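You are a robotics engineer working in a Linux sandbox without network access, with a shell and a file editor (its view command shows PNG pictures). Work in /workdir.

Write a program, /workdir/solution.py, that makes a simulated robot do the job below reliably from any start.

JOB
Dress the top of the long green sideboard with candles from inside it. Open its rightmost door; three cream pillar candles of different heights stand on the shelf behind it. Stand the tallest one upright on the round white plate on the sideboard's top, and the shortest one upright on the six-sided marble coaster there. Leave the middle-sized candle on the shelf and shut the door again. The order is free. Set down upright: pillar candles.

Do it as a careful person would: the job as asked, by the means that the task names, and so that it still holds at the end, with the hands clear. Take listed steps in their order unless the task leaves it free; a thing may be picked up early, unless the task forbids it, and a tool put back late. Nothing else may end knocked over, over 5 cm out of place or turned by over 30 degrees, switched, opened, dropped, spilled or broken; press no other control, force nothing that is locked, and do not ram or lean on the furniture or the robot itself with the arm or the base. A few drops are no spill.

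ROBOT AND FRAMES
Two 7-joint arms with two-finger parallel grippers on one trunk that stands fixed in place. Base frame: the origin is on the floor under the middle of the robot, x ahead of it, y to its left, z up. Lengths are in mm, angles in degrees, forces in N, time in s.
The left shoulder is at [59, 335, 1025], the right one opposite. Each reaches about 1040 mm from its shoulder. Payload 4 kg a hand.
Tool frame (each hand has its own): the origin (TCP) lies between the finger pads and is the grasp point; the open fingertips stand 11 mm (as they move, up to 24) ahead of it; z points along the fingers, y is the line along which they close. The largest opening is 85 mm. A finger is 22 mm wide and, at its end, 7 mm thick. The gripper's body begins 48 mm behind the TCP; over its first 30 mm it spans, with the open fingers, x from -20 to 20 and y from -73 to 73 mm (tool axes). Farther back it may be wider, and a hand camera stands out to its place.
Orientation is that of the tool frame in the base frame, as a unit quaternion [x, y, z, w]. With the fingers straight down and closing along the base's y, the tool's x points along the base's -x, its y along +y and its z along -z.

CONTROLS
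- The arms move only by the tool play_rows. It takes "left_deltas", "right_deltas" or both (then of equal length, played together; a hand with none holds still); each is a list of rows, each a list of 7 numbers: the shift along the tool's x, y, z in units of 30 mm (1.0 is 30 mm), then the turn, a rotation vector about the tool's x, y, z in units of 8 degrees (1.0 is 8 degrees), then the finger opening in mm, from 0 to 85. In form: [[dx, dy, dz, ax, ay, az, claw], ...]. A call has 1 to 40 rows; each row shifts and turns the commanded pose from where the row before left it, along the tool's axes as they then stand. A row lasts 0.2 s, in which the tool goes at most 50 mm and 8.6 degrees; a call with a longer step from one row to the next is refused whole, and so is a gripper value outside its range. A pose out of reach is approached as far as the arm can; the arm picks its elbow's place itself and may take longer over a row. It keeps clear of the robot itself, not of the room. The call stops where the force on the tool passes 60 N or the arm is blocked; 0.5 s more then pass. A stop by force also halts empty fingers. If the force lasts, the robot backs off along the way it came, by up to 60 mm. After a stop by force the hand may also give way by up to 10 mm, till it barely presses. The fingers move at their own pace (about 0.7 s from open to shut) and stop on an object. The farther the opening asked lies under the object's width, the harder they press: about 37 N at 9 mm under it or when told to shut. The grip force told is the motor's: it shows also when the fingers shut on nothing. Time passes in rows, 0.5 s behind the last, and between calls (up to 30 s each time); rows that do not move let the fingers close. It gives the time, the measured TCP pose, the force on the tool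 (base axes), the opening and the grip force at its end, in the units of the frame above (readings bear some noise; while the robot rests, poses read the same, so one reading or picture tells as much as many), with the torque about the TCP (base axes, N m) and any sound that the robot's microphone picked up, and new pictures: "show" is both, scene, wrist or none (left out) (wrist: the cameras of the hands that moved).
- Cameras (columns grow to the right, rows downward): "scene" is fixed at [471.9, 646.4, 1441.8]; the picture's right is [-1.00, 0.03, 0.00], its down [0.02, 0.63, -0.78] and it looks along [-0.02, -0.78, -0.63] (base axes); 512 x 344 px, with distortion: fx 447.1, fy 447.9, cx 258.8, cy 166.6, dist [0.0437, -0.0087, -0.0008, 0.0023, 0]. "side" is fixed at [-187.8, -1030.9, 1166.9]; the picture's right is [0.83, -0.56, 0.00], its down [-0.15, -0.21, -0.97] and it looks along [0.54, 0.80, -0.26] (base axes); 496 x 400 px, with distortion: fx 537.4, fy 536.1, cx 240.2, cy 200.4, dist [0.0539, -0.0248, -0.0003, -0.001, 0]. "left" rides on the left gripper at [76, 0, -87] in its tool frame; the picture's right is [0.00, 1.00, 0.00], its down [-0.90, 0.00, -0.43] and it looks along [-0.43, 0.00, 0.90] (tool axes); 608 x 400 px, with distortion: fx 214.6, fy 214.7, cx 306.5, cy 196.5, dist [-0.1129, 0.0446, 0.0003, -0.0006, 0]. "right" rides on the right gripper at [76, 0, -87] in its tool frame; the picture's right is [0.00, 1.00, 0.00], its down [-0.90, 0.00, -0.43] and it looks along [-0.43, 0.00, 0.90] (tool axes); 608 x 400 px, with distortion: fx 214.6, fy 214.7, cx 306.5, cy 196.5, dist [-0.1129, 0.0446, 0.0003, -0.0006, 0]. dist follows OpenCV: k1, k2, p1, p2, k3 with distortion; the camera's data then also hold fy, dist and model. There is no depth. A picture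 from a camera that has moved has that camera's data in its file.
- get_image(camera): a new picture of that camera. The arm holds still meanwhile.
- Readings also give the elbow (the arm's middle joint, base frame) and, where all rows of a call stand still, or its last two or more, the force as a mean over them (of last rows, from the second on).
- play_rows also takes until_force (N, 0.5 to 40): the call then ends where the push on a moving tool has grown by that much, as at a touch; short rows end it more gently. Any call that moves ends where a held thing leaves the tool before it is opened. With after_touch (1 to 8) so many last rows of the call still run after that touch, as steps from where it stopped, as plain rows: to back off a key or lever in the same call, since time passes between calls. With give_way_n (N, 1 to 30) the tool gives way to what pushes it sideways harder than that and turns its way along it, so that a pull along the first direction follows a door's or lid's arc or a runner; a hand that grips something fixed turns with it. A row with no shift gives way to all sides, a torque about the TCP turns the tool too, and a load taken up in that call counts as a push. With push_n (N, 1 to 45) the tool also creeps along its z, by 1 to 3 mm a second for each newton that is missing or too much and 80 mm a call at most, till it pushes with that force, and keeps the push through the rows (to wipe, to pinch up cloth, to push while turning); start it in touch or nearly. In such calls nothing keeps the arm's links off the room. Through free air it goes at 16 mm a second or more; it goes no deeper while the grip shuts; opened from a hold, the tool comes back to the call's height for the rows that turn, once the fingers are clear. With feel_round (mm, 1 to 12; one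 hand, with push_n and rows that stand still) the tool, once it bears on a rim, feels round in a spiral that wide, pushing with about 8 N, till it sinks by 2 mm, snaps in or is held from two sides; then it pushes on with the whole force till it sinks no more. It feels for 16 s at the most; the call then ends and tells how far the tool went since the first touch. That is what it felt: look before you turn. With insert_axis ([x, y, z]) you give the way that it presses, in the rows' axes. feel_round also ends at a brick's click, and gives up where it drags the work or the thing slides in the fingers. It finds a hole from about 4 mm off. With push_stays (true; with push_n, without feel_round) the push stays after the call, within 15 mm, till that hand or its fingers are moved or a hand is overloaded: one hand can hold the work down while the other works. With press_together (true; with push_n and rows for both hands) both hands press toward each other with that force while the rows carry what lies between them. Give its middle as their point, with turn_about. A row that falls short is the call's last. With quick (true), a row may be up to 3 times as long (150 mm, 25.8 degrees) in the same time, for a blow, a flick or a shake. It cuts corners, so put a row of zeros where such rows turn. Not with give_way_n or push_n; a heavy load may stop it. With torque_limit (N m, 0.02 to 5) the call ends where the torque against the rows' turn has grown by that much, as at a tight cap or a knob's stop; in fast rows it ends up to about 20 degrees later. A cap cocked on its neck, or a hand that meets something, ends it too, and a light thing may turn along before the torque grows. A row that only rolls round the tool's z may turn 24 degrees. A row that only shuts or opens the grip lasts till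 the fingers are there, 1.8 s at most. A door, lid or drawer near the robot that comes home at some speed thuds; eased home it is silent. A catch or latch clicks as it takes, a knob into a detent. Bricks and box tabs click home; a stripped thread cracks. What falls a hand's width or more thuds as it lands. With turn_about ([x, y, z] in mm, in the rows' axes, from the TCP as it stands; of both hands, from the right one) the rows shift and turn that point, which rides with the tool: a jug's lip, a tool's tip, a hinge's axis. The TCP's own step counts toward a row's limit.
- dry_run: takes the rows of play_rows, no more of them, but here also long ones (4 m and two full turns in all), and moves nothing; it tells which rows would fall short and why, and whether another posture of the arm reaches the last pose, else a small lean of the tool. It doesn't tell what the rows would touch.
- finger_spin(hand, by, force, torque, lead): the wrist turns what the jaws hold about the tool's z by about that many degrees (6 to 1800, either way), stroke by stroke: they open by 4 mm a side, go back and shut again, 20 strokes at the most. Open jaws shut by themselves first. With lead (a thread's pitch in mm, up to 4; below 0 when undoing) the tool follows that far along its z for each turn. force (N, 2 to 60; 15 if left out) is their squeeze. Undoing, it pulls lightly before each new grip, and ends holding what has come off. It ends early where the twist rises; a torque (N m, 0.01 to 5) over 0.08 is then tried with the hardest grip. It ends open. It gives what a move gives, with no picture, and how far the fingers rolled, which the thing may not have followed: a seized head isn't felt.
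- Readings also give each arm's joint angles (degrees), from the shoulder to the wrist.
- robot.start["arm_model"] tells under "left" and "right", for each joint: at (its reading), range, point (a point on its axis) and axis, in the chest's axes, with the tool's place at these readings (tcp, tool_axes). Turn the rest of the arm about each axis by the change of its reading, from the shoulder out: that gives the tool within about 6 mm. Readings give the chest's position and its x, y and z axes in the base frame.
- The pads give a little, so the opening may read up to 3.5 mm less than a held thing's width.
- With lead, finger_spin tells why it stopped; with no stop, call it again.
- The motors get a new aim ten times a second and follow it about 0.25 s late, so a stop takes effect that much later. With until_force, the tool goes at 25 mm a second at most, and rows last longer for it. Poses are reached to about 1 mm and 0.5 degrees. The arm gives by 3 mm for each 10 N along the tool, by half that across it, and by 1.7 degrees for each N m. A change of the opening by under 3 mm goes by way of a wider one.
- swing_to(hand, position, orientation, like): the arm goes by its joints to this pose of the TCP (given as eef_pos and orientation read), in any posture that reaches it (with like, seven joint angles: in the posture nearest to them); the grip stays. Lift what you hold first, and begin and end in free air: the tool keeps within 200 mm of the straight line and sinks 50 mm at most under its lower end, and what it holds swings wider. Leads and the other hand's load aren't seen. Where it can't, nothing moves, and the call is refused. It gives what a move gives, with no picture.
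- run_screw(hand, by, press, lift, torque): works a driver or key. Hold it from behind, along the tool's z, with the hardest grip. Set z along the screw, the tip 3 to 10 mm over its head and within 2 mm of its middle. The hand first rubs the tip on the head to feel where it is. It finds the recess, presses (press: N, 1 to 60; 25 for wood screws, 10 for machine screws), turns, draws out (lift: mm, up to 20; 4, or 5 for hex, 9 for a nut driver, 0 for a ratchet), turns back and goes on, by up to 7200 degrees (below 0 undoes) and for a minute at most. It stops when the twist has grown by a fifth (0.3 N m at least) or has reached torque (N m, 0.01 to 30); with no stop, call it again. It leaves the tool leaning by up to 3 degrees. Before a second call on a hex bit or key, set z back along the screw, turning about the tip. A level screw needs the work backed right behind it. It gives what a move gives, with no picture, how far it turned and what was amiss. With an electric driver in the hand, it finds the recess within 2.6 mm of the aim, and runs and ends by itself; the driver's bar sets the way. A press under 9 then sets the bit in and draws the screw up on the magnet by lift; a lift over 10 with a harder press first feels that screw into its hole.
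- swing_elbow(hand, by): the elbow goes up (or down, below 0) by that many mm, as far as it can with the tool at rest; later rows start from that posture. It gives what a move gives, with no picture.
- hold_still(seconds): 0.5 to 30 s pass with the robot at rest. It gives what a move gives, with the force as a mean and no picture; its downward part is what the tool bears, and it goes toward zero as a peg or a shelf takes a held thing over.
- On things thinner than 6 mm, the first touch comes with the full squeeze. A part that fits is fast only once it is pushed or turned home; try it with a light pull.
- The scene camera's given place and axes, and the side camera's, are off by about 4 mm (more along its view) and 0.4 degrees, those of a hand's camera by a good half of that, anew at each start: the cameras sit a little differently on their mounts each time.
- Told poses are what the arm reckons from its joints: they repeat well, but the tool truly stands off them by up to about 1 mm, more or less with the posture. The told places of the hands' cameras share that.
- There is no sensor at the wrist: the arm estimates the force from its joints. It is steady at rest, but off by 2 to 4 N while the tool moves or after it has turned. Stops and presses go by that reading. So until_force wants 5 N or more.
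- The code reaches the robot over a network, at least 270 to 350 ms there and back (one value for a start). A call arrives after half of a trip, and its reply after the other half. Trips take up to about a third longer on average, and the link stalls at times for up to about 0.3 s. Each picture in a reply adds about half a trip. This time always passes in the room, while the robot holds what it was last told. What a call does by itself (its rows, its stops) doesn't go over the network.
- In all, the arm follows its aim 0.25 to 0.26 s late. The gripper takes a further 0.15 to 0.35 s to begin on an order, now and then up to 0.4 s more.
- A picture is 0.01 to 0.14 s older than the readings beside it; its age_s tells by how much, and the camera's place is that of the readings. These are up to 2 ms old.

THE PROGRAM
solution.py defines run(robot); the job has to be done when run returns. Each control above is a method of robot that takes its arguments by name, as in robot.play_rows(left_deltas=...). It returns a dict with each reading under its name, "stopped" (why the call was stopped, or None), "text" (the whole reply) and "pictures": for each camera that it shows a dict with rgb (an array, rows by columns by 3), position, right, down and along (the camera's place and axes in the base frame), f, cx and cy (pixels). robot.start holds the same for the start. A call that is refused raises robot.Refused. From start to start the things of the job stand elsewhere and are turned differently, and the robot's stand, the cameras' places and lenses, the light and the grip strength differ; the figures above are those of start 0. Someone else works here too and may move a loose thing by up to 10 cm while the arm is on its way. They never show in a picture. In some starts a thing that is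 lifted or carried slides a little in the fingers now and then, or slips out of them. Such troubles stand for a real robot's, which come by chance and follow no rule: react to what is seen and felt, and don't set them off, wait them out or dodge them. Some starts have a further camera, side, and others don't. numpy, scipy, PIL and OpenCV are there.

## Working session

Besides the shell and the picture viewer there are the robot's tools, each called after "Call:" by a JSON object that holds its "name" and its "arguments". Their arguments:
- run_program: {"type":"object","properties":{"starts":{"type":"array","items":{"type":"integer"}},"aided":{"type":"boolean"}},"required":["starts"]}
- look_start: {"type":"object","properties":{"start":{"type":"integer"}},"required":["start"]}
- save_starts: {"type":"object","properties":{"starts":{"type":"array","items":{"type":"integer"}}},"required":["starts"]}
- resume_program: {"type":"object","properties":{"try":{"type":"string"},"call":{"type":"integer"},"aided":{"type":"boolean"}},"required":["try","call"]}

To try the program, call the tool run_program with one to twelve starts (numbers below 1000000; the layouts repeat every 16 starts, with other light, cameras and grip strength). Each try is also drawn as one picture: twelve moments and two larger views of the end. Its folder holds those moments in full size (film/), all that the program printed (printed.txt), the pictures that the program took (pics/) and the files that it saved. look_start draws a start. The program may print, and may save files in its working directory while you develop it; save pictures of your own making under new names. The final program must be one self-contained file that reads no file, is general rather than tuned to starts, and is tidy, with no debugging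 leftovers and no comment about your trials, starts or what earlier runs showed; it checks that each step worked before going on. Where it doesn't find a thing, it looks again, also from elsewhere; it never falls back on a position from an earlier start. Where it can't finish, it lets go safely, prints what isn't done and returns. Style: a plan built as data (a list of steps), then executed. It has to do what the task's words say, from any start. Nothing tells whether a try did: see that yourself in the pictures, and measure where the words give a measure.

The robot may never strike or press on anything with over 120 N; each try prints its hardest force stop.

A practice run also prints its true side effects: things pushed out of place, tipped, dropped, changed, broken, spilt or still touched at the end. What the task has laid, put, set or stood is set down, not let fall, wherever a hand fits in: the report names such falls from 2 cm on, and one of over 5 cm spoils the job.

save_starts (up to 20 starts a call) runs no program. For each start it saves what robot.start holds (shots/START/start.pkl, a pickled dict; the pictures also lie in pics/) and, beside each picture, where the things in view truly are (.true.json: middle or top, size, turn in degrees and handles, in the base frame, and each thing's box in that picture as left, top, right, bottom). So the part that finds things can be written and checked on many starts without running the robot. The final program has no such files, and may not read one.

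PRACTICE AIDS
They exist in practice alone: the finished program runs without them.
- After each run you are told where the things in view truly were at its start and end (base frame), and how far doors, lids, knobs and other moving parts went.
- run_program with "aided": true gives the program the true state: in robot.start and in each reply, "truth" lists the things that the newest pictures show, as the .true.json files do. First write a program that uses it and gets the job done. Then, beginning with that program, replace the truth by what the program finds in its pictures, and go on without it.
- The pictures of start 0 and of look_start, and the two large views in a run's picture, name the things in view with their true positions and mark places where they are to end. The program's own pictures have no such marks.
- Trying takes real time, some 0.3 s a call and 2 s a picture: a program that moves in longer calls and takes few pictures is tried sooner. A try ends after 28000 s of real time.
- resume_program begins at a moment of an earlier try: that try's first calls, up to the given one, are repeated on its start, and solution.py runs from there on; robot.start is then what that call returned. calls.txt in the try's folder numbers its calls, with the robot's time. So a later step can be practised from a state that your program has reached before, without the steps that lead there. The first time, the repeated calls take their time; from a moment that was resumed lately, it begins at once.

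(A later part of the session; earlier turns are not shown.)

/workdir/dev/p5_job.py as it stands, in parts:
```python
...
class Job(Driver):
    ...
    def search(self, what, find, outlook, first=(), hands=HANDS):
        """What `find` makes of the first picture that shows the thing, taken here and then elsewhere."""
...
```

Call:
{"name": "run_program", "arguments": {"starts": [9,13,14,15], "aided": true}}

```text
start 9: the program ran to its end; ended at 345 s after 142 calls; force stops 0; side effects: none; picture: runs/008_start9/film.png
truly, at the start (base frame, mm): fourth sideboard door middle [646.0, -297.0, 484.0], turned to 0.0 degrees (shut 0.0, open 108.0); side plate middle [627.0, -520.0, 770.0], turned -51.0 degrees; marble coaster middle [772.0, -310.0, 764.0], turned 108.0 degrees; right lamp price tag middle [819.0, -423.0, 1151.0], turned to -0.0 degrees (shut -2.0, open 150.0); right marble lamp middle [859.0, -463.0, 1143.0], turned -135.0 degrees
truly, at the end (base frame, mm): fourth sideboard door middle [646.0, -297.0, 484.0], turned to 0.0 degrees (shut 0.0, open 108.0); tall pillar candle middle [628.0, -521.0, 836.0], turned 124.0 degrees; side plate middle [627.0, -520.0, 770.0], turned -51.0 degrees; short pillar candle middle [774.0, -310.0, 805.0], turned 55.0 degrees; marble coaster middle [772.0, -310.0, 764.0], turned 108.0 degrees; right lamp price tag middle [819.0, -423.0, 1151.0], turned to -0.0 degrees (shut -2.0, open 150.0); right marble lamp middle [859.0, -463.0, 1143.0], turned -135.0 degrees
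truly, parts that move: fourth sideboard door turns from 0 (shut) to 108 (open) degrees: 0 at the start, 0 to 73 on the way, 0 at the end; right lamp price tag turns from -2 (shut) to 150 (open) degrees: -0 at the start, -0 to -0 on the way, -0 at the end; bowl price tag turns from -2 (shut) to 150 (open) degrees: -0 at the start, -0 to -0 on the way, -0 at the end; third sideboard door turns from 0 (shut) to 100 (open) degrees: 0 at the start, 0 to 0 on the way, 0 at the end; painting price tag turns from -2 (shut) to 150 (open) degrees: 0 at the start, 0 to 0 on the way, 0 at the end

start 13: the program ran to its end; ended at 271 s after 117 calls; force stops 0; side effects: none; picture: runs/008_start13/film.png
truly, at the start (base frame, mm): fourth sideboard door middle [667.0, -53.0, 484.0], turned to 0.0 degrees (shut 0.0, open 108.0); side plate middle [744.0, -169.0, 770.0], turned -180.0 degrees; marble coaster middle [896.0, 143.0, 764.0], turned -46.0 degrees; bowl price tag middle [889.0, 248.0, 862.0], turned to -0.0 degrees (shut -2.0, open 150.0)
truly, at the end (base frame, mm): fourth sideboard door middle [667.0, -53.0, 484.0], turned to -0.0 degrees (shut 0.0, open 108.0); tall pillar candle middle [744.0, -170.0, 836.0], turned -113.0 degrees; side plate middle [744.0, -169.0, 770.0], turned -180.0 degrees; short pillar candle middle [897.0, 142.0, 805.0], turned 66.0 degrees; marble coaster middle [896.0, 143.0, 764.0], turned -46.0 degrees; bowl price tag middle [889.0, 248.0, 862.0], turned to -0.0 degrees (shut -2.0, open 150.0)
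truly, parts that move: fourth sideboard door turns from 0 (shut) to 108 (open) degrees: 0 at the start, 0 to 68.9 on the way, -0 at the end; bowl price tag turns from -2 (shut) to 150 (open) degrees: -0 at the start, -0 to -0 on the way, -0 at the end; right lamp price tag turns from -2 (shut) to 150 (open) degrees: -0 at the start, -0 to -0 on the way, -0 at the end; right marble lamp knob turns from 0 (shut) to 90 (open) degrees: 90 at the start, 90 to 90 on the way, 90 at the end; third sideboard door turns from 0 (shut) to 100 (open) degrees: 0 at the start, 0 to 0 on the way, 0 at the end; painting price tag turns from -2 (shut) to 150 (open) degrees: 0 at the start, 0 to 0 on the way, 0 at the end

start 14: the program ran to its end; ended at 352 s after 140 calls; force stops 0; side effects: none; picture: runs/008_start14/film.png
truly, at the start (base frame, mm): fourth sideboard door middle [580.0, 151.0, 484.0], turned to 0.0 degrees (shut 0.0, open 108.0); side plate middle [757.0, 120.0, 770.0], turned -45.0 degrees; marble coaster middle [519.0, 366.0, 764.0], turned 94.0 degrees; right lamp price tag middle [705.0, 324.0, 1151.0], turned to -0.0 degrees (shut -2.0, open 150.0); bowl price tag middle [524.0, 521.0, 862.0], turned to -0.0 degrees (shut -2.0, open 150.0); right marble lamp middle [746.0, 364.0, 1143.0], turned -45.0 degrees; right marble lamp knob middle [722.0, 340.0, 1288.0], turned to 90.0 degrees (shut 0.0, open 90.0); right lampshade middle [746.0, 364.0, 1400.0], turned -45.0 degrees
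truly, at the end (base frame, mm): fourth sideboard door middle [580.0, 151.0, 484.0], turned to 0.0 degrees (shut 0.0, open 108.0); tall pillar candle middle [759.0, 120.0, 836.0], turned -102.0 degrees; side plate middle [757.0, 120.0, 770.0], turned -45.0 degrees; short pillar candle middle [519.0, 366.0, 805.0], turned 173.0 degrees; marble coaster middle [519.0, 366.0, 764.0], turned 94.0 degrees; right lamp price tag middle [705.0, 324.0, 1151.0], turned to -0.0 degrees (shut -2.0, open 150.0); bowl price tag middle [524.0, 521.0, 862.0], turned to -0.0 degrees (shut -2.0, open 150.0); right marble lamp middle [746.0, 364.0, 1143.0], turned -45.0 degrees; right marble lamp knob middle [722.0, 340.0, 1288.0], turned to 90.0 degrees (shut 0.0, open 90.0); right lampshade middle [746.0, 364.0, 1400.0], turned -45.0 degrees
truly, parts that move: fourth sideboard door turns from 0 (shut) to 108 (open) degrees: 0 at the start, 0 to 89.9 on the way, 0 at the end; right lamp price tag turns from -2 (shut) to 150 (open) degrees: -0 at the start, -0 to -0 on the way, -0 at the end; bowl price tag turns from -2 (shut) to 150 (open) degrees: -0 at the start, -0 to -0 on the way, -0 at the end; right marble lamp knob turns from 0 (shut) to 90 (open) degrees: 90 at the start, 90 to 90 on the way, 90 at the end; third sideboard door turns from 0 (shut) to 100 (open) degrees: 0 at the start, 0 to 0 on the way, 0 at the end; painting price tag turns from -2 (shut) to 150 (open) degrees: 0 at the start, 0 to 0 on the way, 0 at the end

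start 15: the program ran to its end; ended at 270 s after 115 calls; force stops 0; side effects: none; picture: runs/008_start15/film.png
truly, at the start (base frame, mm): fourth sideboard door middle [667.0, 47.0, 484.0], turned to 0.0 degrees (shut 0.0, open 108.0); side plate middle [770.0, -100.0, 770.0], turned -90.0 degrees; marble coaster middle [892.0, 241.0, 764.0], turned -89.0 degrees; right lamp price tag middle [878.0, 80.0, 1151.0], turned to -0.0 degrees (shut -2.0, open 150.0)
truly, at the end (base frame, mm): fourth sideboard door middle [667.0, 47.0, 484.0], turned to -0.0 degrees (shut 0.0, open 108.0); tall pillar candle middle [769.0, -101.0, 836.0], turned -178.0 degrees; side plate middle [770.0, -100.0, 770.0], turned -90.0 degrees; short pillar candle middle [891.0, 241.0, 805.0], turned 78.0 degrees; marble coaster middle [892.0, 241.0, 764.0], turned -89.0 degrees; right lamp price tag middle [878.0, 80.0, 1151.0], turned to -0.0 degrees (shut -2.0, open 150.0)
truly, parts that move: fourth sideboard door turns from 0 (shut) to 108 (open) degrees: 0 at the start, 0 to 69 on the way, -0 at the end; right lamp price tag turns from -2 (shut) to 150 (open) degrees: -0 at the start, -0 to -0 on the way, -0 at the end; bowl price tag turns from -2 (shut) to 150 (open) degrees: -0 at the start, -0 to -0 on the way, -0 at the end; third sideboard door turns from 0 (shut) to 100 (open) degrees: 0 at the start, 0 to 0 on the way, 0 at the end; painting price tag turns from -2 (shut) to 150 (open) degrees: 0 at the start, 0 to 0 on the way, 0 at the end
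```

Call:
{"name": "run_program", "arguments": {"starts": [0,1,5,6,8,10,11,12,18,19,20,23], "aided": true}}

```text
start 0: the program ran to its end; ended at 269 s after 114 calls; force stops 0; side effects: none; picture: runs/009_start0/film.png
truly, at the start (base frame, mm): fourth sideboard door middle [667.0, -53.0, 484.0], turned to 0.0 degrees (shut 0.0, open 108.0); side plate middle [755.0, -154.0, 770.0], turned -175.0 degrees; marble coaster middle [767.0, 28.0, 764.0], turned -86.0 degrees; bowl price tag middle [889.0, 248.0, 862.0], turned to -0.0 degrees (shut -2.0, open 150.0)
truly, at the end (base frame, mm): fourth sideboard door middle [667.0, -53.0, 484.0], turned to -0.0 degrees (shut 0.0, open 108.0); tall pillar candle middle [754.0, -154.0, 836.0], turned -100.0 degrees; side plate middle [755.0, -154.0, 770.0], turned -175.0 degrees; short pillar candle middle [779.0, 29.0, 805.0], turned -136.0 degrees; marble coaster middle [767.0, 28.0, 764.0], turned -86.0 degrees; bowl price tag middle [889.0, 248.0, 862.0], turned to -0.0 degrees (shut -2.0, open 150.0)
truly, parts that move: fourth sideboard door turns from 0 (shut) to 108 (open) degrees: 0 at the start, 0 to 68.9 on the way, -0 at the end; bowl price tag turns from -2 (shut) to 150 (open) degrees: -0 at the start, -0 to -0 on the way, -0 at the end; right lamp price tag turns from -2 (shut) to 150 (open) degrees: -0 at the start, -0 to -0 on the way, -0 at the end; third sideboard door turns from 0 (shut) to 100 (open) degrees: 0 at the start, 0 to 0 on the way, 0 at the end; painting price tag turns from -2 (shut) to 150 (open) degrees: 0 at the start, 0 to 0 on the way, 0 at the end

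start 1: the program ran to its end; ended at 267 s after 114 calls; force stops 0; side effects: none; picture: runs/009_start1/film.png
truly, at the start (base frame, mm): fourth sideboard door middle [667.0, 47.0, 484.0], turned to 0.0 degrees (shut 0.0, open 108.0); side plate middle [849.0, -124.0, 770.0], turned -93.0 degrees; marble coaster middle [805.0, 233.0, 764.0], turned -27.0 degrees; bowl price tag middle [889.0, 348.0, 862.0], turned to -0.0 degrees (shut -2.0, open 150.0); right lamp price tag middle [878.0, 80.0, 1151.0], turned to -0.0 degrees (shut -2.0, open 150.0)
truly, at the end (base frame, mm): fourth sideboard door middle [667.0, 47.0, 484.0], turned to 0.0 degrees (shut 0.0, open 108.0); tall pillar candle middle [851.0, -124.0, 836.0], turned 153.0 degrees; side plate middle [849.0, -124.0, 770.0], turned -93.0 degrees; short pillar candle middle [806.0, 232.0, 805.0], turned -132.0 degrees; marble coaster middle [805.0, 233.0, 764.0], turned -27.0 degrees; bowl price tag middle [889.0, 348.0, 862.0], turned to -0.0 degrees (shut -2.0, open 150.0); right lamp price tag middle [878.0, 80.0, 1151.0], turned to -0.0 degrees (shut -2.0, open 150.0)
truly, parts that move: fourth sideboard door turns from 0 (shut) to 108 (open) degrees: 0 at the start, 0 to 69.2 on the way, 0 at the end; bowl price tag turns from -2 (shut) to 150 (open) degrees: -0 at the start, -0 to -0 on the way, -0 at the end; right lamp price tag turns from -2 (shut) to 150 (open) degrees: -0 at the start, -0 to -0 on the way, -0 at the end; right marble lamp knob turns from 0 (shut) to 90 (open) degrees: 90 at the start, 90 to 90 on the way, 90 at the end; third sideboard door turns from 0 (shut) to 100 (open) degrees: 0 at the start, 0 to 0 on the way, 0 at the end; painting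 price tag turns from -2 (shut) to 150 (open) degrees: 0 at the start, 0 to 0 on the way, 0 at the end

start 5: the program ran to its end; ended at 254 s after 113 calls; force stops 0; side effects: none; picture: runs/009_start5/film.png
truly, at the start (base frame, mm): fourth sideboard door middle [580.0, 80.0, 484.0], turned to 0.0 degrees (shut 0.0, open 108.0); side plate middle [757.0, 49.0, 770.0], turned -45.0 degrees; marble coaster middle [583.0, 163.0, 764.0], turned 12.0 degrees; right lamp price tag middle [705.0, 253.0, 1151.0], turned to -0.0 degrees (shut -2.0, open 150.0); bowl price tag middle [524.0, 451.0, 862.0], turned to -0.0 degrees (shut -2.0, open 150.0); right marble lamp middle [746.0, 293.0, 1143.0], turned -45.0 degrees
truly, at the end (base frame, mm): fourth sideboard door middle [580.0, 80.0, 484.0], turned to 0.0 degrees (shut 0.0, open 108.0); tall pillar candle middle [759.0, 50.0, 836.0], turned -83.0 degrees; side plate middle [757.0, 49.0, 770.0], turned -45.0 degrees; short pillar candle middle [583.0, 160.0, 805.0], turned 162.0 degrees; marble coaster middle [583.0, 163.0, 764.0], turned 12.0 degrees; right lamp price tag middle [705.0, 253.0, 1151.0], turned to -0.0 degrees (shut -2.0, open 150.0); bowl price tag middle [524.0, 451.0, 862.0], turned to -0.0 degrees (shut -2.0, open 150.0); right marble lamp middle [746.0, 293.0, 1143.0], turned -45.0 degrees
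truly, parts that move: fourth sideboard door turns from 0 (shut) to 108 (open) degrees: 0 at the start, 0 to 78.2 on the way, 0 at the end; right lamp price tag turns from -2 (shut) to 150 (open) degrees: -0 at the start, -0 to -0 on the way, -0 at the end; bowl price tag turns from -2 (shut) to 150 (open) degrees: -0 at the start, -0 to -0 on the way, -0 at the end; third sideboard door turns from 0 (shut) to 100 (open) degrees: 0 at the start, 0 to 0 on the way, 0 at the end; painting price tag turns from -2 (shut) to 150 (open) degrees: 0 at the start, 0 to 0 on the way, 0 at the end

start 6: the program ran to its end; ended at 204 s after 86 calls; force stops 0; side effects: pillar is still touched; picture: runs/009_start6/film.png
truly, at the start (base frame, mm): fourth sideboard door middle [650.0, 80.0, 484.0], turned to 0.0 degrees (shut 0.0, open 108.0); side plate middle [747.0, 102.0, 770.0], turned -43.0 degrees; marble coaster middle [715.0, 396.0, 764.0], turned 162.0 degrees; bowl price tag middle [594.0, 451.0, 862.0], turned to -0.0 degrees (shut -2.0, open 150.0); right marble lamp middle [817.0, 294.0, 1143.0], turned -45.0 degrees; right lamp price tag middle [776.0, 253.0, 1151.0], turned to -0.0 degrees (shut -2.0, open 150.0); onyx bowl middle [392.0, 671.0, 866.0], turned -45.0 degrees; painting price tag middle [862.0, 570.0, 846.0], turned to 0.0 degrees (shut -2.0, open 150.0)
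truly, at the end (base frame, mm): fourth sideboard door middle [646.0, -268.0, 484.0], turned to 90.1 degrees (shut 0.0, open 108.0); tall pillar candle middle [748.0, 103.0, 836.0], turned -39.0 degrees; side plate middle [747.0, 102.0, 770.0], turned -43.0 degrees; short pillar candle middle [713.0, 391.0, 822.0], turned -168.0 degrees; marble coaster middle [715.0, 396.0, 764.0], turned 162.0 degrees; bowl price tag middle [594.0, 451.0, 862.0], turned to -0.0 degrees (shut -2.0, open 150.0); right marble lamp middle [817.0, 294.0, 1143.0], turned -45.0 degrees; right lamp price tag middle [776.0, 253.0, 1151.0], turned to -0.0 degrees (shut -2.0, open 150.0); painting price tag middle [862.0, 570.0, 846.0], turned to 0.0 degrees (shut -2.0, open 150.0); medium pillar candle middle [757.0, 234.0, 525.0], turned -45.0 degrees; onyx bowl middle [392.0, 671.0, 866.0], turned -45.0 degrees
truly, parts that move: fourth sideboard door turns from 0 (shut) to 108 (open) degrees: 0 at the start, 0 to 90.1 on the way, 90.1 at the end; bowl price tag turns from -2 (shut) to 150 (open) degrees: -0 at the start, -0 to -0 on the way, -0 at the end; right lamp price tag turns from -2 (shut) to 150 (open) degrees: -0 at the start, -0 to -0 on the way, -0 at the end; painting price tag turns from -2 (shut) to 150 (open) degrees: 0 at the start, 0 to 0 on the way, 0 at the end; third sideboard door turns from 0 (shut) to 100 (open) degrees: 0 at the start, 0 to 0 on the way, 0 at the end
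Not done: stand the shortest candle on the coaster (the right hand ended 41 mm from its goal (stopped in row 6 (right hand): the arm was blocked; the commanded pose is now the measured one)).
Not done: shut the door.
Not done: take the hands clear.

start 8: the program ran to its end; ended at 305 s after 117 calls; force stops 0; side effects: none; picture: runs/009_start8/film.png
truly, at the start (base frame, mm): fourth sideboard door middle [650.0, 80.0, 484.0], turned to 0.0 degrees (shut 0.0, open 108.0); side plate middle [827.0, 28.0, 770.0], turned 138.0 degrees; marble coaster middle [689.0, 203.0, 764.0], turned -86.0 degrees; bowl price tag middle [594.0, 451.0, 862.0], turned to -0.0 degrees (shut -2.0, open 150.0); right lamp price tag middle [776.0, 253.0, 1151.0], turned to -0.0 degrees (shut -2.0, open 150.0); right marble lamp middle [817.0, 294.0, 1143.0], turned -45.0 degrees; right marble lamp knob middle [792.0, 270.0, 1288.0], turned to 90.0 degrees (shut 0.0, open 90.0)
truly, at the end (base frame, mm): fourth sideboard door middle [650.0, 80.0, 484.0], turned to 0.0 degrees (shut 0.0, open 108.0); tall pillar candle middle [830.0, 28.0, 836.0], turned 172.0 degrees; side plate middle [827.0, 28.0, 770.0], turned 138.0 degrees; short pillar candle middle [689.0, 203.0, 805.0], turned -118.0 degrees; marble coaster middle [689.0, 203.0, 764.0], turned -86.0 degrees; bowl price tag middle [594.0, 451.0, 862.0], turned to -0.0 degrees (shut -2.0, open 150.0); right lamp price tag middle [776.0, 253.0, 1151.0], turned to -0.0 degrees (shut -2.0, open 150.0); right marble lamp middle [817.0, 294.0, 1143.0], turned -45.0 degrees; right marble lamp knob middle [792.0, 270.0, 1288.0], turned to 90.0 degrees (shut 0.0, open 90.0)
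truly, parts that move: fourth sideboard door turns from 0 (shut) to 108 (open) degrees: 0 at the start, 0 to 89.8 on the way, 0 at the end; bowl price tag turns from -2 (shut) to 150 (open) degrees: -0 at the start, -0 to -0 on the way, -0 at the end; right lamp price tag turns from -2 (shut) to 150 (open) degrees: -0 at the start, -0 to -0 on the way, -0 at the end; right marble lamp knob turns from 0 (shut) to 90 (open) degrees: 90 at the start, 90 to 90 on the way, 90 at the end; painting price tag turns from -2 (shut) to 150 (open) degrees: 0 at the start, 0 to 0 on the way, 0 at the end; third sideboard door turns from 0 (shut) to 100 (open) degrees: 0 at the start, 0 to 0 on the way, 0 at the end

start 10: the program ran to its end; ended at 410 s after 187 calls; force stops 0; side effects: none; picture: runs/009_start10/film.png
truly, at the start (base frame, mm): fourth sideboard door middle [667.0, -53.0, 484.0], turned to 0.0 degrees (shut 0.0, open 108.0); side plate middle [759.0, -194.0, 770.0], turned -4.0 degrees; marble coaster middle [886.0, 114.0, 764.0], turned -81.0 degrees
truly, at the end (base frame, mm): fourth sideboard door middle [667.0, -53.0, 484.0], turned to 0.0 degrees (shut 0.0, open 108.0); tall pillar candle middle [761.0, -195.0, 836.0], turned 141.0 degrees; side plate middle [759.0, -194.0, 770.0], turned -4.0 degrees; short pillar candle middle [887.0, 114.0, 805.0], turned 99.0 degrees; marble coaster middle [886.0, 114.0, 764.0], turned -81.0 degrees
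truly, parts that move: fourth sideboard door turns from 0 (shut) to 108 (open) degrees: 0 at the start, 0 to 68.9 on the way, 0 at the end; bowl price tag turns from -2 (shut) to 150 (open) degrees: -0 at the start, -0 to -0 on the way, -0 at the end; right lamp price tag turns from -2 (shut) to 150 (open) degrees: -0 at the start, -0 to -0 on the way, -0 at the end; third sideboard door turns from 0 (shut) to 100 (open) degrees: 0 at the start, 0 to 0 on the way, 0 at the end; painting price tag turns from -2 (shut) to 150 (open) degrees: 0 at the start, 0 to 0 on the way, 0 at the end

start 11: the program did not end by itself; ended at 124 s after 56 calls; force stops 0; side effects: none; picture: runs/009_start11/film.png
truly, at the start (base frame, mm): fourth sideboard door middle [650.0, 80.0, 484.0], turned to 0.0 degrees (shut 0.0, open 108.0); side plate middle [902.0, 93.0, 770.0], turned -128.0 degrees; marble coaster middle [675.0, 164.0, 764.0], turned 18.0 degrees; bowl price tag middle [595.0, 451.0, 862.0], turned to -0.0 degrees (shut -2.0, open 150.0); right marble lamp middle [817.0, 293.0, 1143.0], turned -45.0 degrees; right lamp price tag middle [776.0, 253.0, 1151.0], turned to -0.0 degrees (shut -2.0, open 150.0); onyx bowl middle [392.0, 671.0, 866.0], turned -45.0 degrees; painting price tag middle [862.0, 569.0, 846.0], turned to 0.0 degrees (shut -2.0, open 150.0)
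truly, at the end (base frame, mm): fourth sideboard door middle [645.0, -267.0, 484.0], turned to 89.7 degrees (shut 0.0, open 108.0); tall pillar candle middle [905.0, 93.0, 836.0], turned 176.0 degrees; side plate middle [902.0, 93.0, 770.0], turned -128.0 degrees; short pillar candle middle [626.0, 365.0, 512.0], turned -132.0 degrees; marble coaster middle [675.0, 164.0, 764.0], turned 18.0 degrees; right marble lamp middle [817.0, 293.0, 1143.0], turned -45.0 degrees; right lamp price tag middle [776.0, 253.0, 1151.0], turned to -0.0 degrees (shut -2.0, open 150.0); bowl price tag middle [595.0, 451.0, 862.0], turned to -0.0 degrees (shut -2.0, open 150.0); medium pillar candle middle [757.0, 233.0, 525.0], turned -45.0 degrees
truly, parts that move: fourth sideboard door turns from 0 (shut) to 108 (open) degrees: 0 at the start, 0 to 89.8 on the way, 89.7 at the end; bowl price tag turns from -2 (shut) to 150 (open) degrees: -0 at the start, -0 to -0 on the way, -0 at the end; right lamp price tag turns from -2 (shut) to 150 (open) degrees: -0 at the start, -0 to -0 on the way, -0 at the end; painting price tag turns from -2 (shut) to 150 (open) degrees: 0 at the start, 0 to 0 on the way, 0 at the end; third sideboard door turns from 0 (shut) to 100 (open) degrees: 0 at the start, 0 to 0 on the way, 0 at the end

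start 12: the program did not end by itself; ended at 198 s after 91 calls; force stops 0; side effects: none; picture: runs/009_start12/film.png
truly, at the start (base frame, mm): fourth sideboard door middle [580.0, 80.0, 484.0], turned to 0.0 degrees (shut 0.0, open 108.0); side plate middle [783.0, 63.0, 770.0], turned 42.0 degrees; marble coaster middle [543.0, 187.0, 764.0], turned 61.0 degrees; right lamp price tag middle [705.0, 253.0, 1151.0], turned to -0.0 degrees (shut -2.0, open 150.0); right marble lamp middle [746.0, 293.0, 1143.0], turned -45.0 degrees; bowl price tag middle [524.0, 451.0, 862.0], turned to -0.0 degrees (shut -2.0, open 150.0)
truly, at the end (base frame, mm): fourth sideboard door middle [543.0, -228.0, 484.0], turned to 78.0 degrees (shut 0.0, open 108.0); tall pillar candle middle [784.0, 65.0, 836.0], turned -87.0 degrees; side plate middle [783.0, 63.0, 770.0], turned 42.0 degrees; short pillar candle middle [542.0, 186.0, 805.0], turned -52.0 degrees; marble coaster middle [543.0, 187.0, 764.0], turned 61.0 degrees; bowl price tag middle [524.0, 451.0, 862.0], turned to -0.0 degrees (shut -2.0, open 150.0); right marble lamp middle [746.0, 293.0, 1143.0], turned -45.0 degrees; right lamp price tag middle [705.0, 253.0, 1151.0], turned to -0.0 degrees (shut -2.0, open 150.0); onyx bowl middle [322.0, 671.0, 866.0], turned -45.0 degrees
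truly, parts that move: fourth sideboard door turns from 0 (shut) to 108 (open) degrees: 0 at the start, 0 to 78 on the way, 78 at the end; right lamp price tag turns from -2 (shut) to 150 (open) degrees: -0 at the start, -0 to -0 on the way, -0 at the end; bowl price tag turns from -2 (shut) to 150 (open) degrees: -0 at the start, -0 to -0 on the way, -0 at the end; third sideboard door turns from 0 (shut) to 100 (open) degrees: 0 at the start, 0 to 0 on the way, 0 at the end

start 18: the program ran to its end; ended at 280 s after 116 calls; force stops 0; side effects: none; picture: runs/009_start18/film.png
truly, at the start (base frame, mm): fourth sideboard door middle [667.0, -3.0, 484.0], turned to 0.0 degrees (shut 0.0, open 108.0); side plate middle [770.0, -150.0, 770.0], turned -90.0 degrees; marble coaster middle [872.0, 221.0, 764.0], turned -66.0 degrees; bowl price tag middle [889.0, 298.0, 862.0], turned to -0.0 degrees (shut -2.0, open 150.0)
truly, at the end (base frame, mm): fourth sideboard door middle [667.0, -3.0, 484.0], turned to -0.0 degrees (shut 0.0, open 108.0); tall pillar candle middle [771.0, -151.0, 836.0], turned 60.0 degrees; side plate middle [770.0, -150.0, 770.0], turned -90.0 degrees; short pillar candle middle [875.0, 222.0, 805.0], turned 116.0 degrees; marble coaster middle [872.0, 221.0, 764.0], turned -66.0 degrees; bowl price tag middle [889.0, 298.0, 862.0], turned to -0.0 degrees (shut -2.0, open 150.0)
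truly, parts that move: fourth sideboard door turns from 0 (shut) to 108 (open) degrees: 0 at the start, 0 to 69.1 on the way, -0 at the end; bowl price tag turns from -2 (shut) to 150 (open) degrees: -0 at the start, -0 to -0 on the way, -0 at the end; right lamp price tag turns from -2 (shut) to 150 (open) degrees: -0 at the start, -0 to -0 on the way, -0 at the end; third sideboard door turns from 0 (shut) to 100 (open) degrees: 0 at the start, 0 to 0 on the way, 0 at the end; painting price tag turns from -2 (shut) to 150 (open) degrees: 0 at the start, 0 to 0 on the way, 0 at the end

start 19: the program ran to its end; ended at 255 s after 115 calls; force stops 0; side effects: none; picture: runs/009_start19/film.png
truly, at the start (base frame, mm): fourth sideboard door middle [667.0, -53.0, 484.0], turned to 0.0 degrees (shut 0.0, open 108.0); side plate middle [770.0, -200.0, 770.0], turned -90.0 degrees; marble coaster middle [779.0, -20.0, 764.0], turned -29.0 degrees
truly, at the end (base frame, mm): fourth sideboard door middle [667.0, -53.0, 484.0], turned to -0.0 degrees (shut 0.0, open 108.0); tall pillar candle middle [773.0, -200.0, 836.0], turned 15.0 degrees; side plate middle [770.0, -200.0, 770.0], turned -90.0 degrees; short pillar candle middle [778.0, -20.0, 805.0], turned -174.0 degrees; marble coaster middle [779.0, -20.0, 764.0], turned -29.0 degrees
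truly, parts that move: fourth sideboard door turns from 0 (shut) to 108 (open) degrees: 0 at the start, 0 to 68.9 on the way, -0 at the end; bowl price tag turns from -2 (shut) to 150 (open) degrees: -0 at the start, -0 to -0 on the way, -0 at the end; right lamp price tag turns from -2 (shut) to 150 (open) degrees: -0 at the start, -0 to -0 on the way, -0 at the end; third sideboard door turns from 0 (shut) to 100 (open) degrees: 0 at the start, 0 to 0 on the way, 0 at the end; furniture polish spray trigger turns from 0 (shut) to 20 (open) degrees: -0 at the start, -0 to -0 on the way, -0 at the end; painting price tag turns from -2 (shut) to 150 (open) degrees: 0 at the start, 0 to 0 on the way, 0 at the end

start 20: the program ran to its end; ended at 288 s after 118 calls; force stops 0; side effects: none; picture: runs/009_start20/film.png
truly, at the start (base frame, mm): fourth sideboard door middle [580.0, 80.0, 484.0], turned to 0.0 degrees (shut 0.0, open 108.0); side plate middle [757.0, 50.0, 770.0], turned -45.0 degrees; marble coaster middle [571.0, 196.0, 764.0], turned -99.0 degrees; right lamp price tag middle [705.0, 253.0, 1151.0], turned to -0.0 degrees (shut -2.0, open 150.0); right marble lamp middle [746.0, 294.0, 1143.0], turned -45.0 degrees; bowl price tag middle [524.0, 451.0, 862.0], turned to -0.0 degrees (shut -2.0, open 150.0); right lampshade middle [746.0, 294.0, 1400.0], turned -45.0 degrees
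truly, at the end (base frame, mm): fourth sideboard door middle [580.0, 80.0, 484.0], turned to -0.0 degrees (shut 0.0, open 108.0); tall pillar candle middle [757.0, 49.0, 836.0], turned -71.0 degrees; side plate middle [757.0, 50.0, 770.0], turned -45.0 degrees; short pillar candle middle [572.0, 196.0, 805.0], turned -108.0 degrees; marble coaster middle [571.0, 196.0, 764.0], turned -99.0 degrees; right lamp price tag middle [705.0, 253.0, 1151.0], turned to -0.0 degrees (shut -2.0, open 150.0); right marble lamp middle [746.0, 294.0, 1143.0], turned -45.0 degrees; bowl price tag middle [524.0, 451.0, 862.0], turned to -0.0 degrees (shut -2.0, open 150.0); right lampshade middle [746.0, 294.0, 1400.0], turned -45.0 degrees
truly, parts that move: fourth sideboard door turns from 0 (shut) to 108 (open) degrees: 0 at the start, 0 to 78 on the way, -0 at the end; right lamp price tag turns from -2 (shut) to 150 (open) degrees: -0 at the start, -0 to -0 on the way, -0 at the end; bowl price tag turns from -2 (shut) to 150 (open) degrees: -0 at the start, -0 to -0 on the way, -0 at the end; painting price tag turns from -2 (shut) to 150 (open) degrees: 0 at the start, 0 to 0 on the way, 0 at the end; third sideboard door turns from 0 (shut) to 100 (open) degrees: 0 at the start, 0 to 0 on the way, 0 at the end

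start 23: the program ran to its end; ended at 272 s after 108 calls; force stops 0; side effects: none; picture: runs/009_start23/film.png
truly, at the start (base frame, mm): fourth sideboard door middle [650.0, 80.0, 484.0], turned to 0.0 degrees (shut 0.0, open 108.0); side plate middle [843.0, 54.0, 770.0], turned 126.0 degrees; marble coaster middle [665.0, 370.0, 764.0], turned 24.0 degrees; bowl price tag middle [595.0, 451.0, 862.0], turned to -0.0 degrees (shut -2.0, open 150.0); right lamp price tag middle [776.0, 253.0, 1151.0], turned to -0.0 degrees (shut -2.0, open 150.0); right marble lamp middle [817.0, 293.0, 1143.0], turned -45.0 degrees; right marble lamp knob middle [793.0, 269.0, 1288.0], turned to 90.0 degrees (shut 0.0, open 90.0)
truly, at the end (base frame, mm): fourth sideboard door middle [650.0, 80.0, 484.0], turned to 0.1 degrees (shut 0.0, open 108.0); tall pillar candle middle [845.0, 54.0, 836.0], turned 57.0 degrees; side plate middle [843.0, 54.0, 770.0], turned 126.0 degrees; short pillar candle middle [752.0, 328.0, 512.0], turned -36.0 degrees; marble coaster middle [665.0, 370.0, 764.0], turned 24.0 degrees; bowl price tag middle [595.0, 451.0, 862.0], turned to -0.0 degrees (shut -2.0, open 150.0); right lamp price tag middle [776.0, 253.0, 1151.0], turned to -0.0 degrees (shut -2.0, open 150.0); right marble lamp middle [817.0, 293.0, 1143.0], turned -45.0 degrees; right marble lamp knob middle [793.0, 269.0, 1288.0], turned to 90.0 degrees (shut 0.0, open 90.0)
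truly, parts that move: fourth sideboard door turns from 0 (shut) to 108 (open) degrees: 0 at the start, 0 to 89.7 on the way, 0.1 at the end; bowl price tag turns from -2 (shut) to 150 (open) degrees: -0 at the start, -0 to -0 on the way, -0 at the end; right lamp price tag turns from -2 (shut) to 150 (open) degrees: -0 at the start, -0 to -0 on the way, -0 at the end; right marble lamp knob turns from 0 (shut) to 90 (open) degrees: 90 at the start, 90 to 90 on the way, 90 at the end; painting price tag turns from -2 (shut) to 150 (open) degrees: 0 at the start, 0 to 0 on the way, 0 at the end; third sideboard door turns from 0 (shut) to 100 (open) degrees: 0 at the start, 0 to 0 on the way, 0 at the end
Not done: stand the shortest candle on the coaster (neither arm has a clear way for the shortest candle).
```

```bash
cd /workdir; cat > dev/ev.py <<'E'
import sys,re,glob
for pat in sys.argv[1:]:
  for d in sorted(glob.glob(f'/workdir/runs/{pat}*/log.txt'),key=lambda f:(f.split('_')[0],int(re.search(r'start(\d+)',f)[1]))):
    out=[]; last={}
    for l in open(d):
        l=l.strip(); n=l.split()[0]
        if l.startswith('ROUTE') and 'angle' not in l:
            g=dict(re.findall(r'(\w+)=(-?\d+)',l)); out.append('R('+l.split()[1][0]+' '+' '.join(k[0]+g[k] for k in('margin','heading','pitch','roll','under','gap') if k in g)+')' if g else l); last={}
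        elif l.startswith(('FAILURE','REFUSED')): out.append(l[:110])
        elif l.startswith('END'): out.append(l)
        for m in re.finditer(r'MOVED (\w+).*?(\[.*?\]->\[.*?\] tilt\d+)',l):
            if True: out.append(f'{n}:MOVED {m[1]} {m[2]}')
        m=re.search(r'(\w+) ?-tcp\[(.*?)\] tilt(\d+) z(\d+)',l)
        if m and 'check_grip' in l:
            z=float(m[2].split()[2]); k=m[1]
            if k not in last: last[k]=z
            if abs(z-last[k])>3 or int(m[3])>1 or ('lift' in l and int(m[4])<485): out.append(f'{n}:slide {k} {m[2]} t{m[3]} z{m[4]}'); last[k]=z
        if ' t=' in l:
            tail=l.split(']')[-1].strip()
            if tail and not ('set_down' in l and 'force on the tool changed' in tail) and not ('follow_arc' in l and 'force on the tool changed' in tail): out.append(f'{n}:{l.split()[2]} {tail[:130]}')
    print(d.split('/')[-2].replace('start',''),' | '.join(out))
E
python3 dev/ev.py 008 009
```

```text
008_9 ROUTE none of 0 | R(r m21 h5 p10 r180 u20 g85) | 51:MOVED tall [213 192 558]->[136 131 545] tilt0 | R(r m22 h-35 p14 r0 u60 g85) | 81:MOVED tall [149 76 895]->[150 75 836] tilt0 | ROUTE none of 0 | ROUTE none of 0 | R(r m8 h5 p30 r0 u30 g79) | 101:MOVED medium [187 279 525]->[192 276 525] tilt0 | 114:MOVED short [103 327 863]->[104 327 805] tilt0 | END cpu 18
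008_13 R(r m22 h-15 p14 r0 u60 g85) | 60:MOVED tall [80 130 896]->[81 130 836] tilt0 | R(l m18 h-5 p30 r0 u42 g85) | 94:MOVED short [234 441 861]->[234 442 805] tilt0 | END cpu 12
008_14 R(l m22 h-15 p14 r0 u60 g85) | 60:MOVED tall [108 98 896]->[109 98 836] tilt0 | R(l m22 h20 p30 r0 u42 g85) | 73:MOVED short [178 433 512]->[163 523 512] tilt0 | FAILURE the shortest candle is not where it was | R(l m16 h45 p26 r0 u42 g85) | 109:MOVED short [112 441 864]->[113 441 805] tilt0 | END cpu 23
008_15 R(l m17 h-30 p18 r0 u60 g85) | 58:MOVED tall [107 99 894]->[106 99 836] tilt0 | R(l m22 h5 p30 r0 u42 g85) | 90:MOVED short [228 441 863]->[228 441 805] tilt0 | END cpu 13
009_0 R(r m22 h-15 p14 r0 u60 g85) | 59:MOVED tall [90 145 895]->[91 146 836] tilt0 | R(l m22 h20 p30 r0 u42 g85) | 83:slide short 18 6 -14 t1 z807 | 92:MOVED short [116 330 863]->[116 329 805] tilt0 | END cpu 18
009_1 R(l m21 h-25 p22 r0 u75 g85) | 57:MOVED tall [187 75 895]->[188 76 836] tilt0 | R(l m20 h10 p30 r0 u42 g85) | 92:MOVED short [143 432 862]->[143 432 805] tilt0 | END cpu 11
009_5 R(l m22 h-20 p14 r0 u60 g85) | 55:MOVED tall [109 99 893]->[110 98 836] tilt0 | R(l m20 h-15 p26 r0 u30 g85) | 88:MOVED short [62 300 864]->[63 301 805] tilt0 | END cpu 16
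009_6 R(l m22 h-30 p14 r0 u60 g85) | 58:MOVED tall [88 194 893]->[88 193 836] tilt0 | R(r m14 h10 p22 r0 u42 g85) | FAILURE the right hand ended 13 mm from its goal (out of reach) | 86:turn_back<fetch stopped in row 6 (right hand): the arm was blocked; the commanded pose is now the measured one stops so far: 1 | stopped in row 6  | FAILURE the right hand ended 41 mm from its goal (stopped in row 6 (right hand): the arm was blocked; the comm | END cpu 11
009_8 R(l m22 h-40 p14 r0 u60 g85) | 49:slide tall 1 -0 -14 t0 z821 | 58:MOVED tall [93 83 895]->[93 82 836] tilt0 | R(r m22 h25 p30 r0 u42 g85) | 90:MOVED short [117 307 863]->[117 305 805] tilt0 | END cpu 19
009_10 R(r m22 h-30 p22 r0 u75 g85) | 38:MOVED tall [186 113 545]->[247 187 545] tilt0 | FAILURE the tallest candle is not where it was | ROUTE none of 0 | R(r m14 h-10 p10 r180 u20 g85) | FAILURE the right hand ended 8 mm from its goal (out of reach) | 79:MOVED tall [247 188 559]->[200 199 545] tilt0 | ROUTE none of 0 | R(r m12 h-10 p14 r180 u20 g85) | 102:MOVED tall [201 199 558]->[138 130 545] tilt0 | R(r m22 h-35 p14 r0 u60 g85) | 122:slide tall -1 1 -20 t1 z815 | 131:MOVED tall [97 106 894]->[98 105 836] tilt0 | R(l m22 h5 p30 r0 u42 g85) | 165:MOVED short [224 414 861]->[224 414 805] tilt0 | END cpu 19
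009_11 R(r m22 h-15 p14 r0 u60 g85) | 55:MOVED tall [192 76 893]->[193 76 836] tilt0
009_12 R(l m22 h-25 p14 r0 u60 g85) | 49:slide tall 1 0 -15 t1 z819 | 55:MOVED tall [136 91 890]->[138 91 836] tilt0 | R(r m16 h-10 p26 r0 u42 g85) | 84:slide short 3 -0 -0 t1 z822 | 90:MOVED short [51 348 860]->[52 348 805] tilt0
009_18 R(r m22 h-15 p22 r0 u75 g85) | 60:MOVED tall [107 99 893]->[108 99 836] tilt0 | R(l m22 h15 p30 r0 u42 g85) | 95:MOVED short [212 472 863]->[212 472 805] tilt0 | END cpu 11
009_19 R(r m22 h-30 p14 r0 u60 g85) | 52:slide tall -0 0 -17 t2 z817 | 58:MOVED tall [108 102 889]->[110 100 836] tilt0 | R(l m22 h10 p30 r0 u42 g85) | 86:slide short 5 3 -4 t3 z817 | 93:MOVED short [114 280 857]->[115 280 805] tilt0 | END cpu 14
009_20 R(l m22 h0 p22 r0 u75 g85) | 55:MOVED tall [107 98 897]->[107 98 836] tilt0 | R(r m20 h-10 p26 r0 u42 g85) | 92:MOVED short [78 333 863]->[80 333 805] tilt0 | END cpu 25
009_23 R(r m22 h-15 p14 r0 u60 g85) | 57:MOVED tall [122 91 895]->[123 91 836] tilt0 | R(l m22 h-5 p30 r0 u42 g85) | 73:MOVED short [190 382 512]->[251 350 512] tilt0 | FAILURE the shortest candle is not where it was | ROUTE none of 0 | ROUTE none of 0 | ROUTE none of 0 | ROUTE none of 0 | FAILURE neither arm has a clear way for the shortest candle | END cpu 20
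```

```bash
cd /workdir/runs; for s in 11 12; do echo == $s; cat 009_start$s/printed.txt; tail -4 009_start$s/log.txt | cut -c1-200; tail -2 009_start$s/calls.txt; done; echo == 6; grep -n "" 009_start6/log.txt | tail -19 | cut -c1-220; echo == 10; grep -B12 -A3 "8 mm from" 009_start10/log.txt | cut -c1-200; ls 009_start11 | tr '\n' ' '
```

```text
== 11
53 t=120.2 set_gap<set_down<fetch r [192.3 75.7 847.1]  F [-1 1 1] gap 84.8 q [19 77 -16 55 7 -26 10]  
54 t=123.4 fetch r [85.9 103.7 861.2] e=0.4 F [0 0 2] gap 84.8 q [15 66 -15 86 6 -45 11]  
55 look 16 right search<is_placed<fetch MOVED tall pillar candle [192 76 893]->[193 76 836] tilt0
56 look 17 right search<see_stand<is_placed
55 123.7 s get_image
56 124.2 s get_image
== 12
88 t=193.2 set_gap<set_down<fetch r [48.2 348.3 806.1]  F [0 1 -0] gap 85.3 q [34 66 -36 105 -33 -67 38]  
89 t=196.4 fetch r [-59.2 376.4 820.1] e=1.2 F [0 0 -1] gap 85.3 q [39 64 -38 124 -36 -84 28]  
90 look 29 right search<is_placed<fetch MOVED short pillar candle [51 348 860]->[52 348 805] tilt0
91 look 30 right search<see_stand<is_placed
90 196.7 s get_image
91 197.2 s get_image
== 6
74:71 t=174.8 close_in<fetch r [115.2 427.9 508.1] e=0.4 F [0 0 -2] gap 85.2 q [42 106 -8 49 17 -42 1]  
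75:72 look 23 right close_in<fetch short-tcp[50 8 4] tilt0 z475
76:73 t=177.8 close_in<fetch r [163.8 436.1 508.3] e=1.0 F [-1 -1 -2] gap 85.2 q [44 112 -9 30 21 -30 -5]  
77:74 t=179.3 set_gap<lift<fetch r [163.7 436.4 508.6] e=1.2 F [-2 -0 -1] gap 69.6 q [44 112 -9 30 21 -30 -5]  
78:75 t=181.3 lift<fetch r [163.9 436.3 521.0] e=1.3 F [-1 -0 -4] gap 69.6 q [44 109 -9 34 20 -31 -4]  
79:76 look 24 right check_grip<lift<fetch short-tcp[1 0 4] tilt0 z488
80:77 t=184.0 fetch r [124.9 429.3 522.7] e=0.5 F [-0 1 -4] gap 69.6 q [42 105 -8 49 17 -41 1]  
81:78 t=187.3 fetch r [-63.1 369.0 522.1] e=1.2 F [1 1 -4] gap 69.6 q [44 102 -14 87 -15 -81 12]  
82:79 t=191.7 fetch r [-63.1 368.8 858.3] e=1.3 F [-0 0 -5] gap 69.6 q [39 55 -23 120 -29 -70 21]  
83:80 look 25 right check_grip<hover<fetch short-tcp[2 -1 4] tilt0 z824
84:81 look 26 left search<see_stand<hover short-tcp[2 -1 4] tilt0 z825
85:82 t=198.8 hover<fetch r [271.9 422.4 857.6] e=1.7 F [-0 1 -3] gap 69.6 q [51 83 -20 29 -79 -29 89]  
86:83 look 27 right check_grip<hover<fetch short-tcp[2 -0 3] tilt0 z823
87:84 look 28 left search<see_stand<hover short-tcp[2 -0 3] tilt0 z823
88:85 t=201.3 hover<fetch r [269.1 422.6 831.4] e=13.1 F [-0 1 -4] gap 69.6 q [51 85 -19 29 -77 -28 86]  
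89:FAILURE the right hand ended 13 mm from its goal (out of reach)
90:86 t=203.9 turn_back<fetch r [265.2 422.5 818.9] e=40.5 F [-1 1 -3] gap 69.6 q [51 85 -21 28 -79 -29 89] stopped in row 6 (right hand): the arm was blocked; the commanded pose is now the measured one stops so far: 1 |
91:FAILURE the right hand ended 41 mm from its goal (stopped in row 6 (right hand): the arm was blocked; the commanded pose is now the measured one)
92:END cpu 11
== 10
55 t=123.5 close_in<fetch r [123.3 209.2 595.2] e=0.8 F [-4 2 0] gap 85.2 q [51 105 33 61 106 46 1]  
56 look 16 right close_in<fetch
57 t=126.1 close_in<fetch r [164.4 203.6 595.8] e=2.3 F [-3 -0 -0] gap 85.2 q [46 106 34 52 105 44 7]  
58 look 17 right close_in<fetch
59 t=128.7 close_in<fetch r [197.8 196.7 595.6] e=1.2 F [-3 2 0] gap 85.2 q [42 108 34 44 103 42 14]  
60 look 18 right close_in<fetch tall -tcp[49 -10 -51] tilt0 z475
61 t=131.5 close_in<fetch r [247.3 188.1 595.3] e=1.2 F [-4 2 -1] gap 85.2 q [33 112 32 25 97 39 30]  
62 t=132.9 set_gap<lift<fetch r [247.3 187.9 595.6] e=1.1 F [-4 2 -1] gap 69.1 q [33 112 32 26 97 39 29]  
63 t=134.9 lift<fetch r [247.3 189.0 609.7] e=2.1 F [-2 2 -5] gap 69.1 q [34 109 33 31 99 38 26]  
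64 look 19 right check_grip<lift<fetch tall -tcp[-0 -1 -51] tilt0 z489
65 t=137.4 fetch r [207.3 195.8 609.8] e=1.9 F [-1 1 -6] gap 69.1 q [41 106 35 45 103 40 14]  
66 t=139.8 fetch r [139.9 133.4 616.4] e=8.1 F [0 3 3] gap 70.4 q [48 103 36 66 108 45 -4]  
FAILURE the right hand ended 8 mm from its goal (out of reach)
67 t=142.8 turn_back<fetch r [208.0 189.0 615.0] e=7.3 F [-6 -5 10] gap 69.8 q [41 106 35 45 102 41 16]  
68 t=145.0 turn_back<fetch r [249.7 189.3 612.5] e=5.0 F [-4 -2 11] gap 68.8 q [34 109 33 30 98 38 26]  
69 t=146.9 set_down<turn_back<fetch r [253.3 189.5 611.7] e=30.8 F [3 0 -1] gap 68.8 q [33 110 33 27 96 39 29] stopped in row 6 (right hand): the force on the tool changed by as much as was asked; the
calls.txt film film.png log.txt look01.pkl look02.pkl look03.pkl look04.pkl look05.pkl look06.pkl look07.pkl look08.pkl look09.pkl look10.pkl look11.pkl look12.pkl look13.pkl look14.pkl look15.pkl look16.pkl look17.pkl pics printed.txt solution.py 
```

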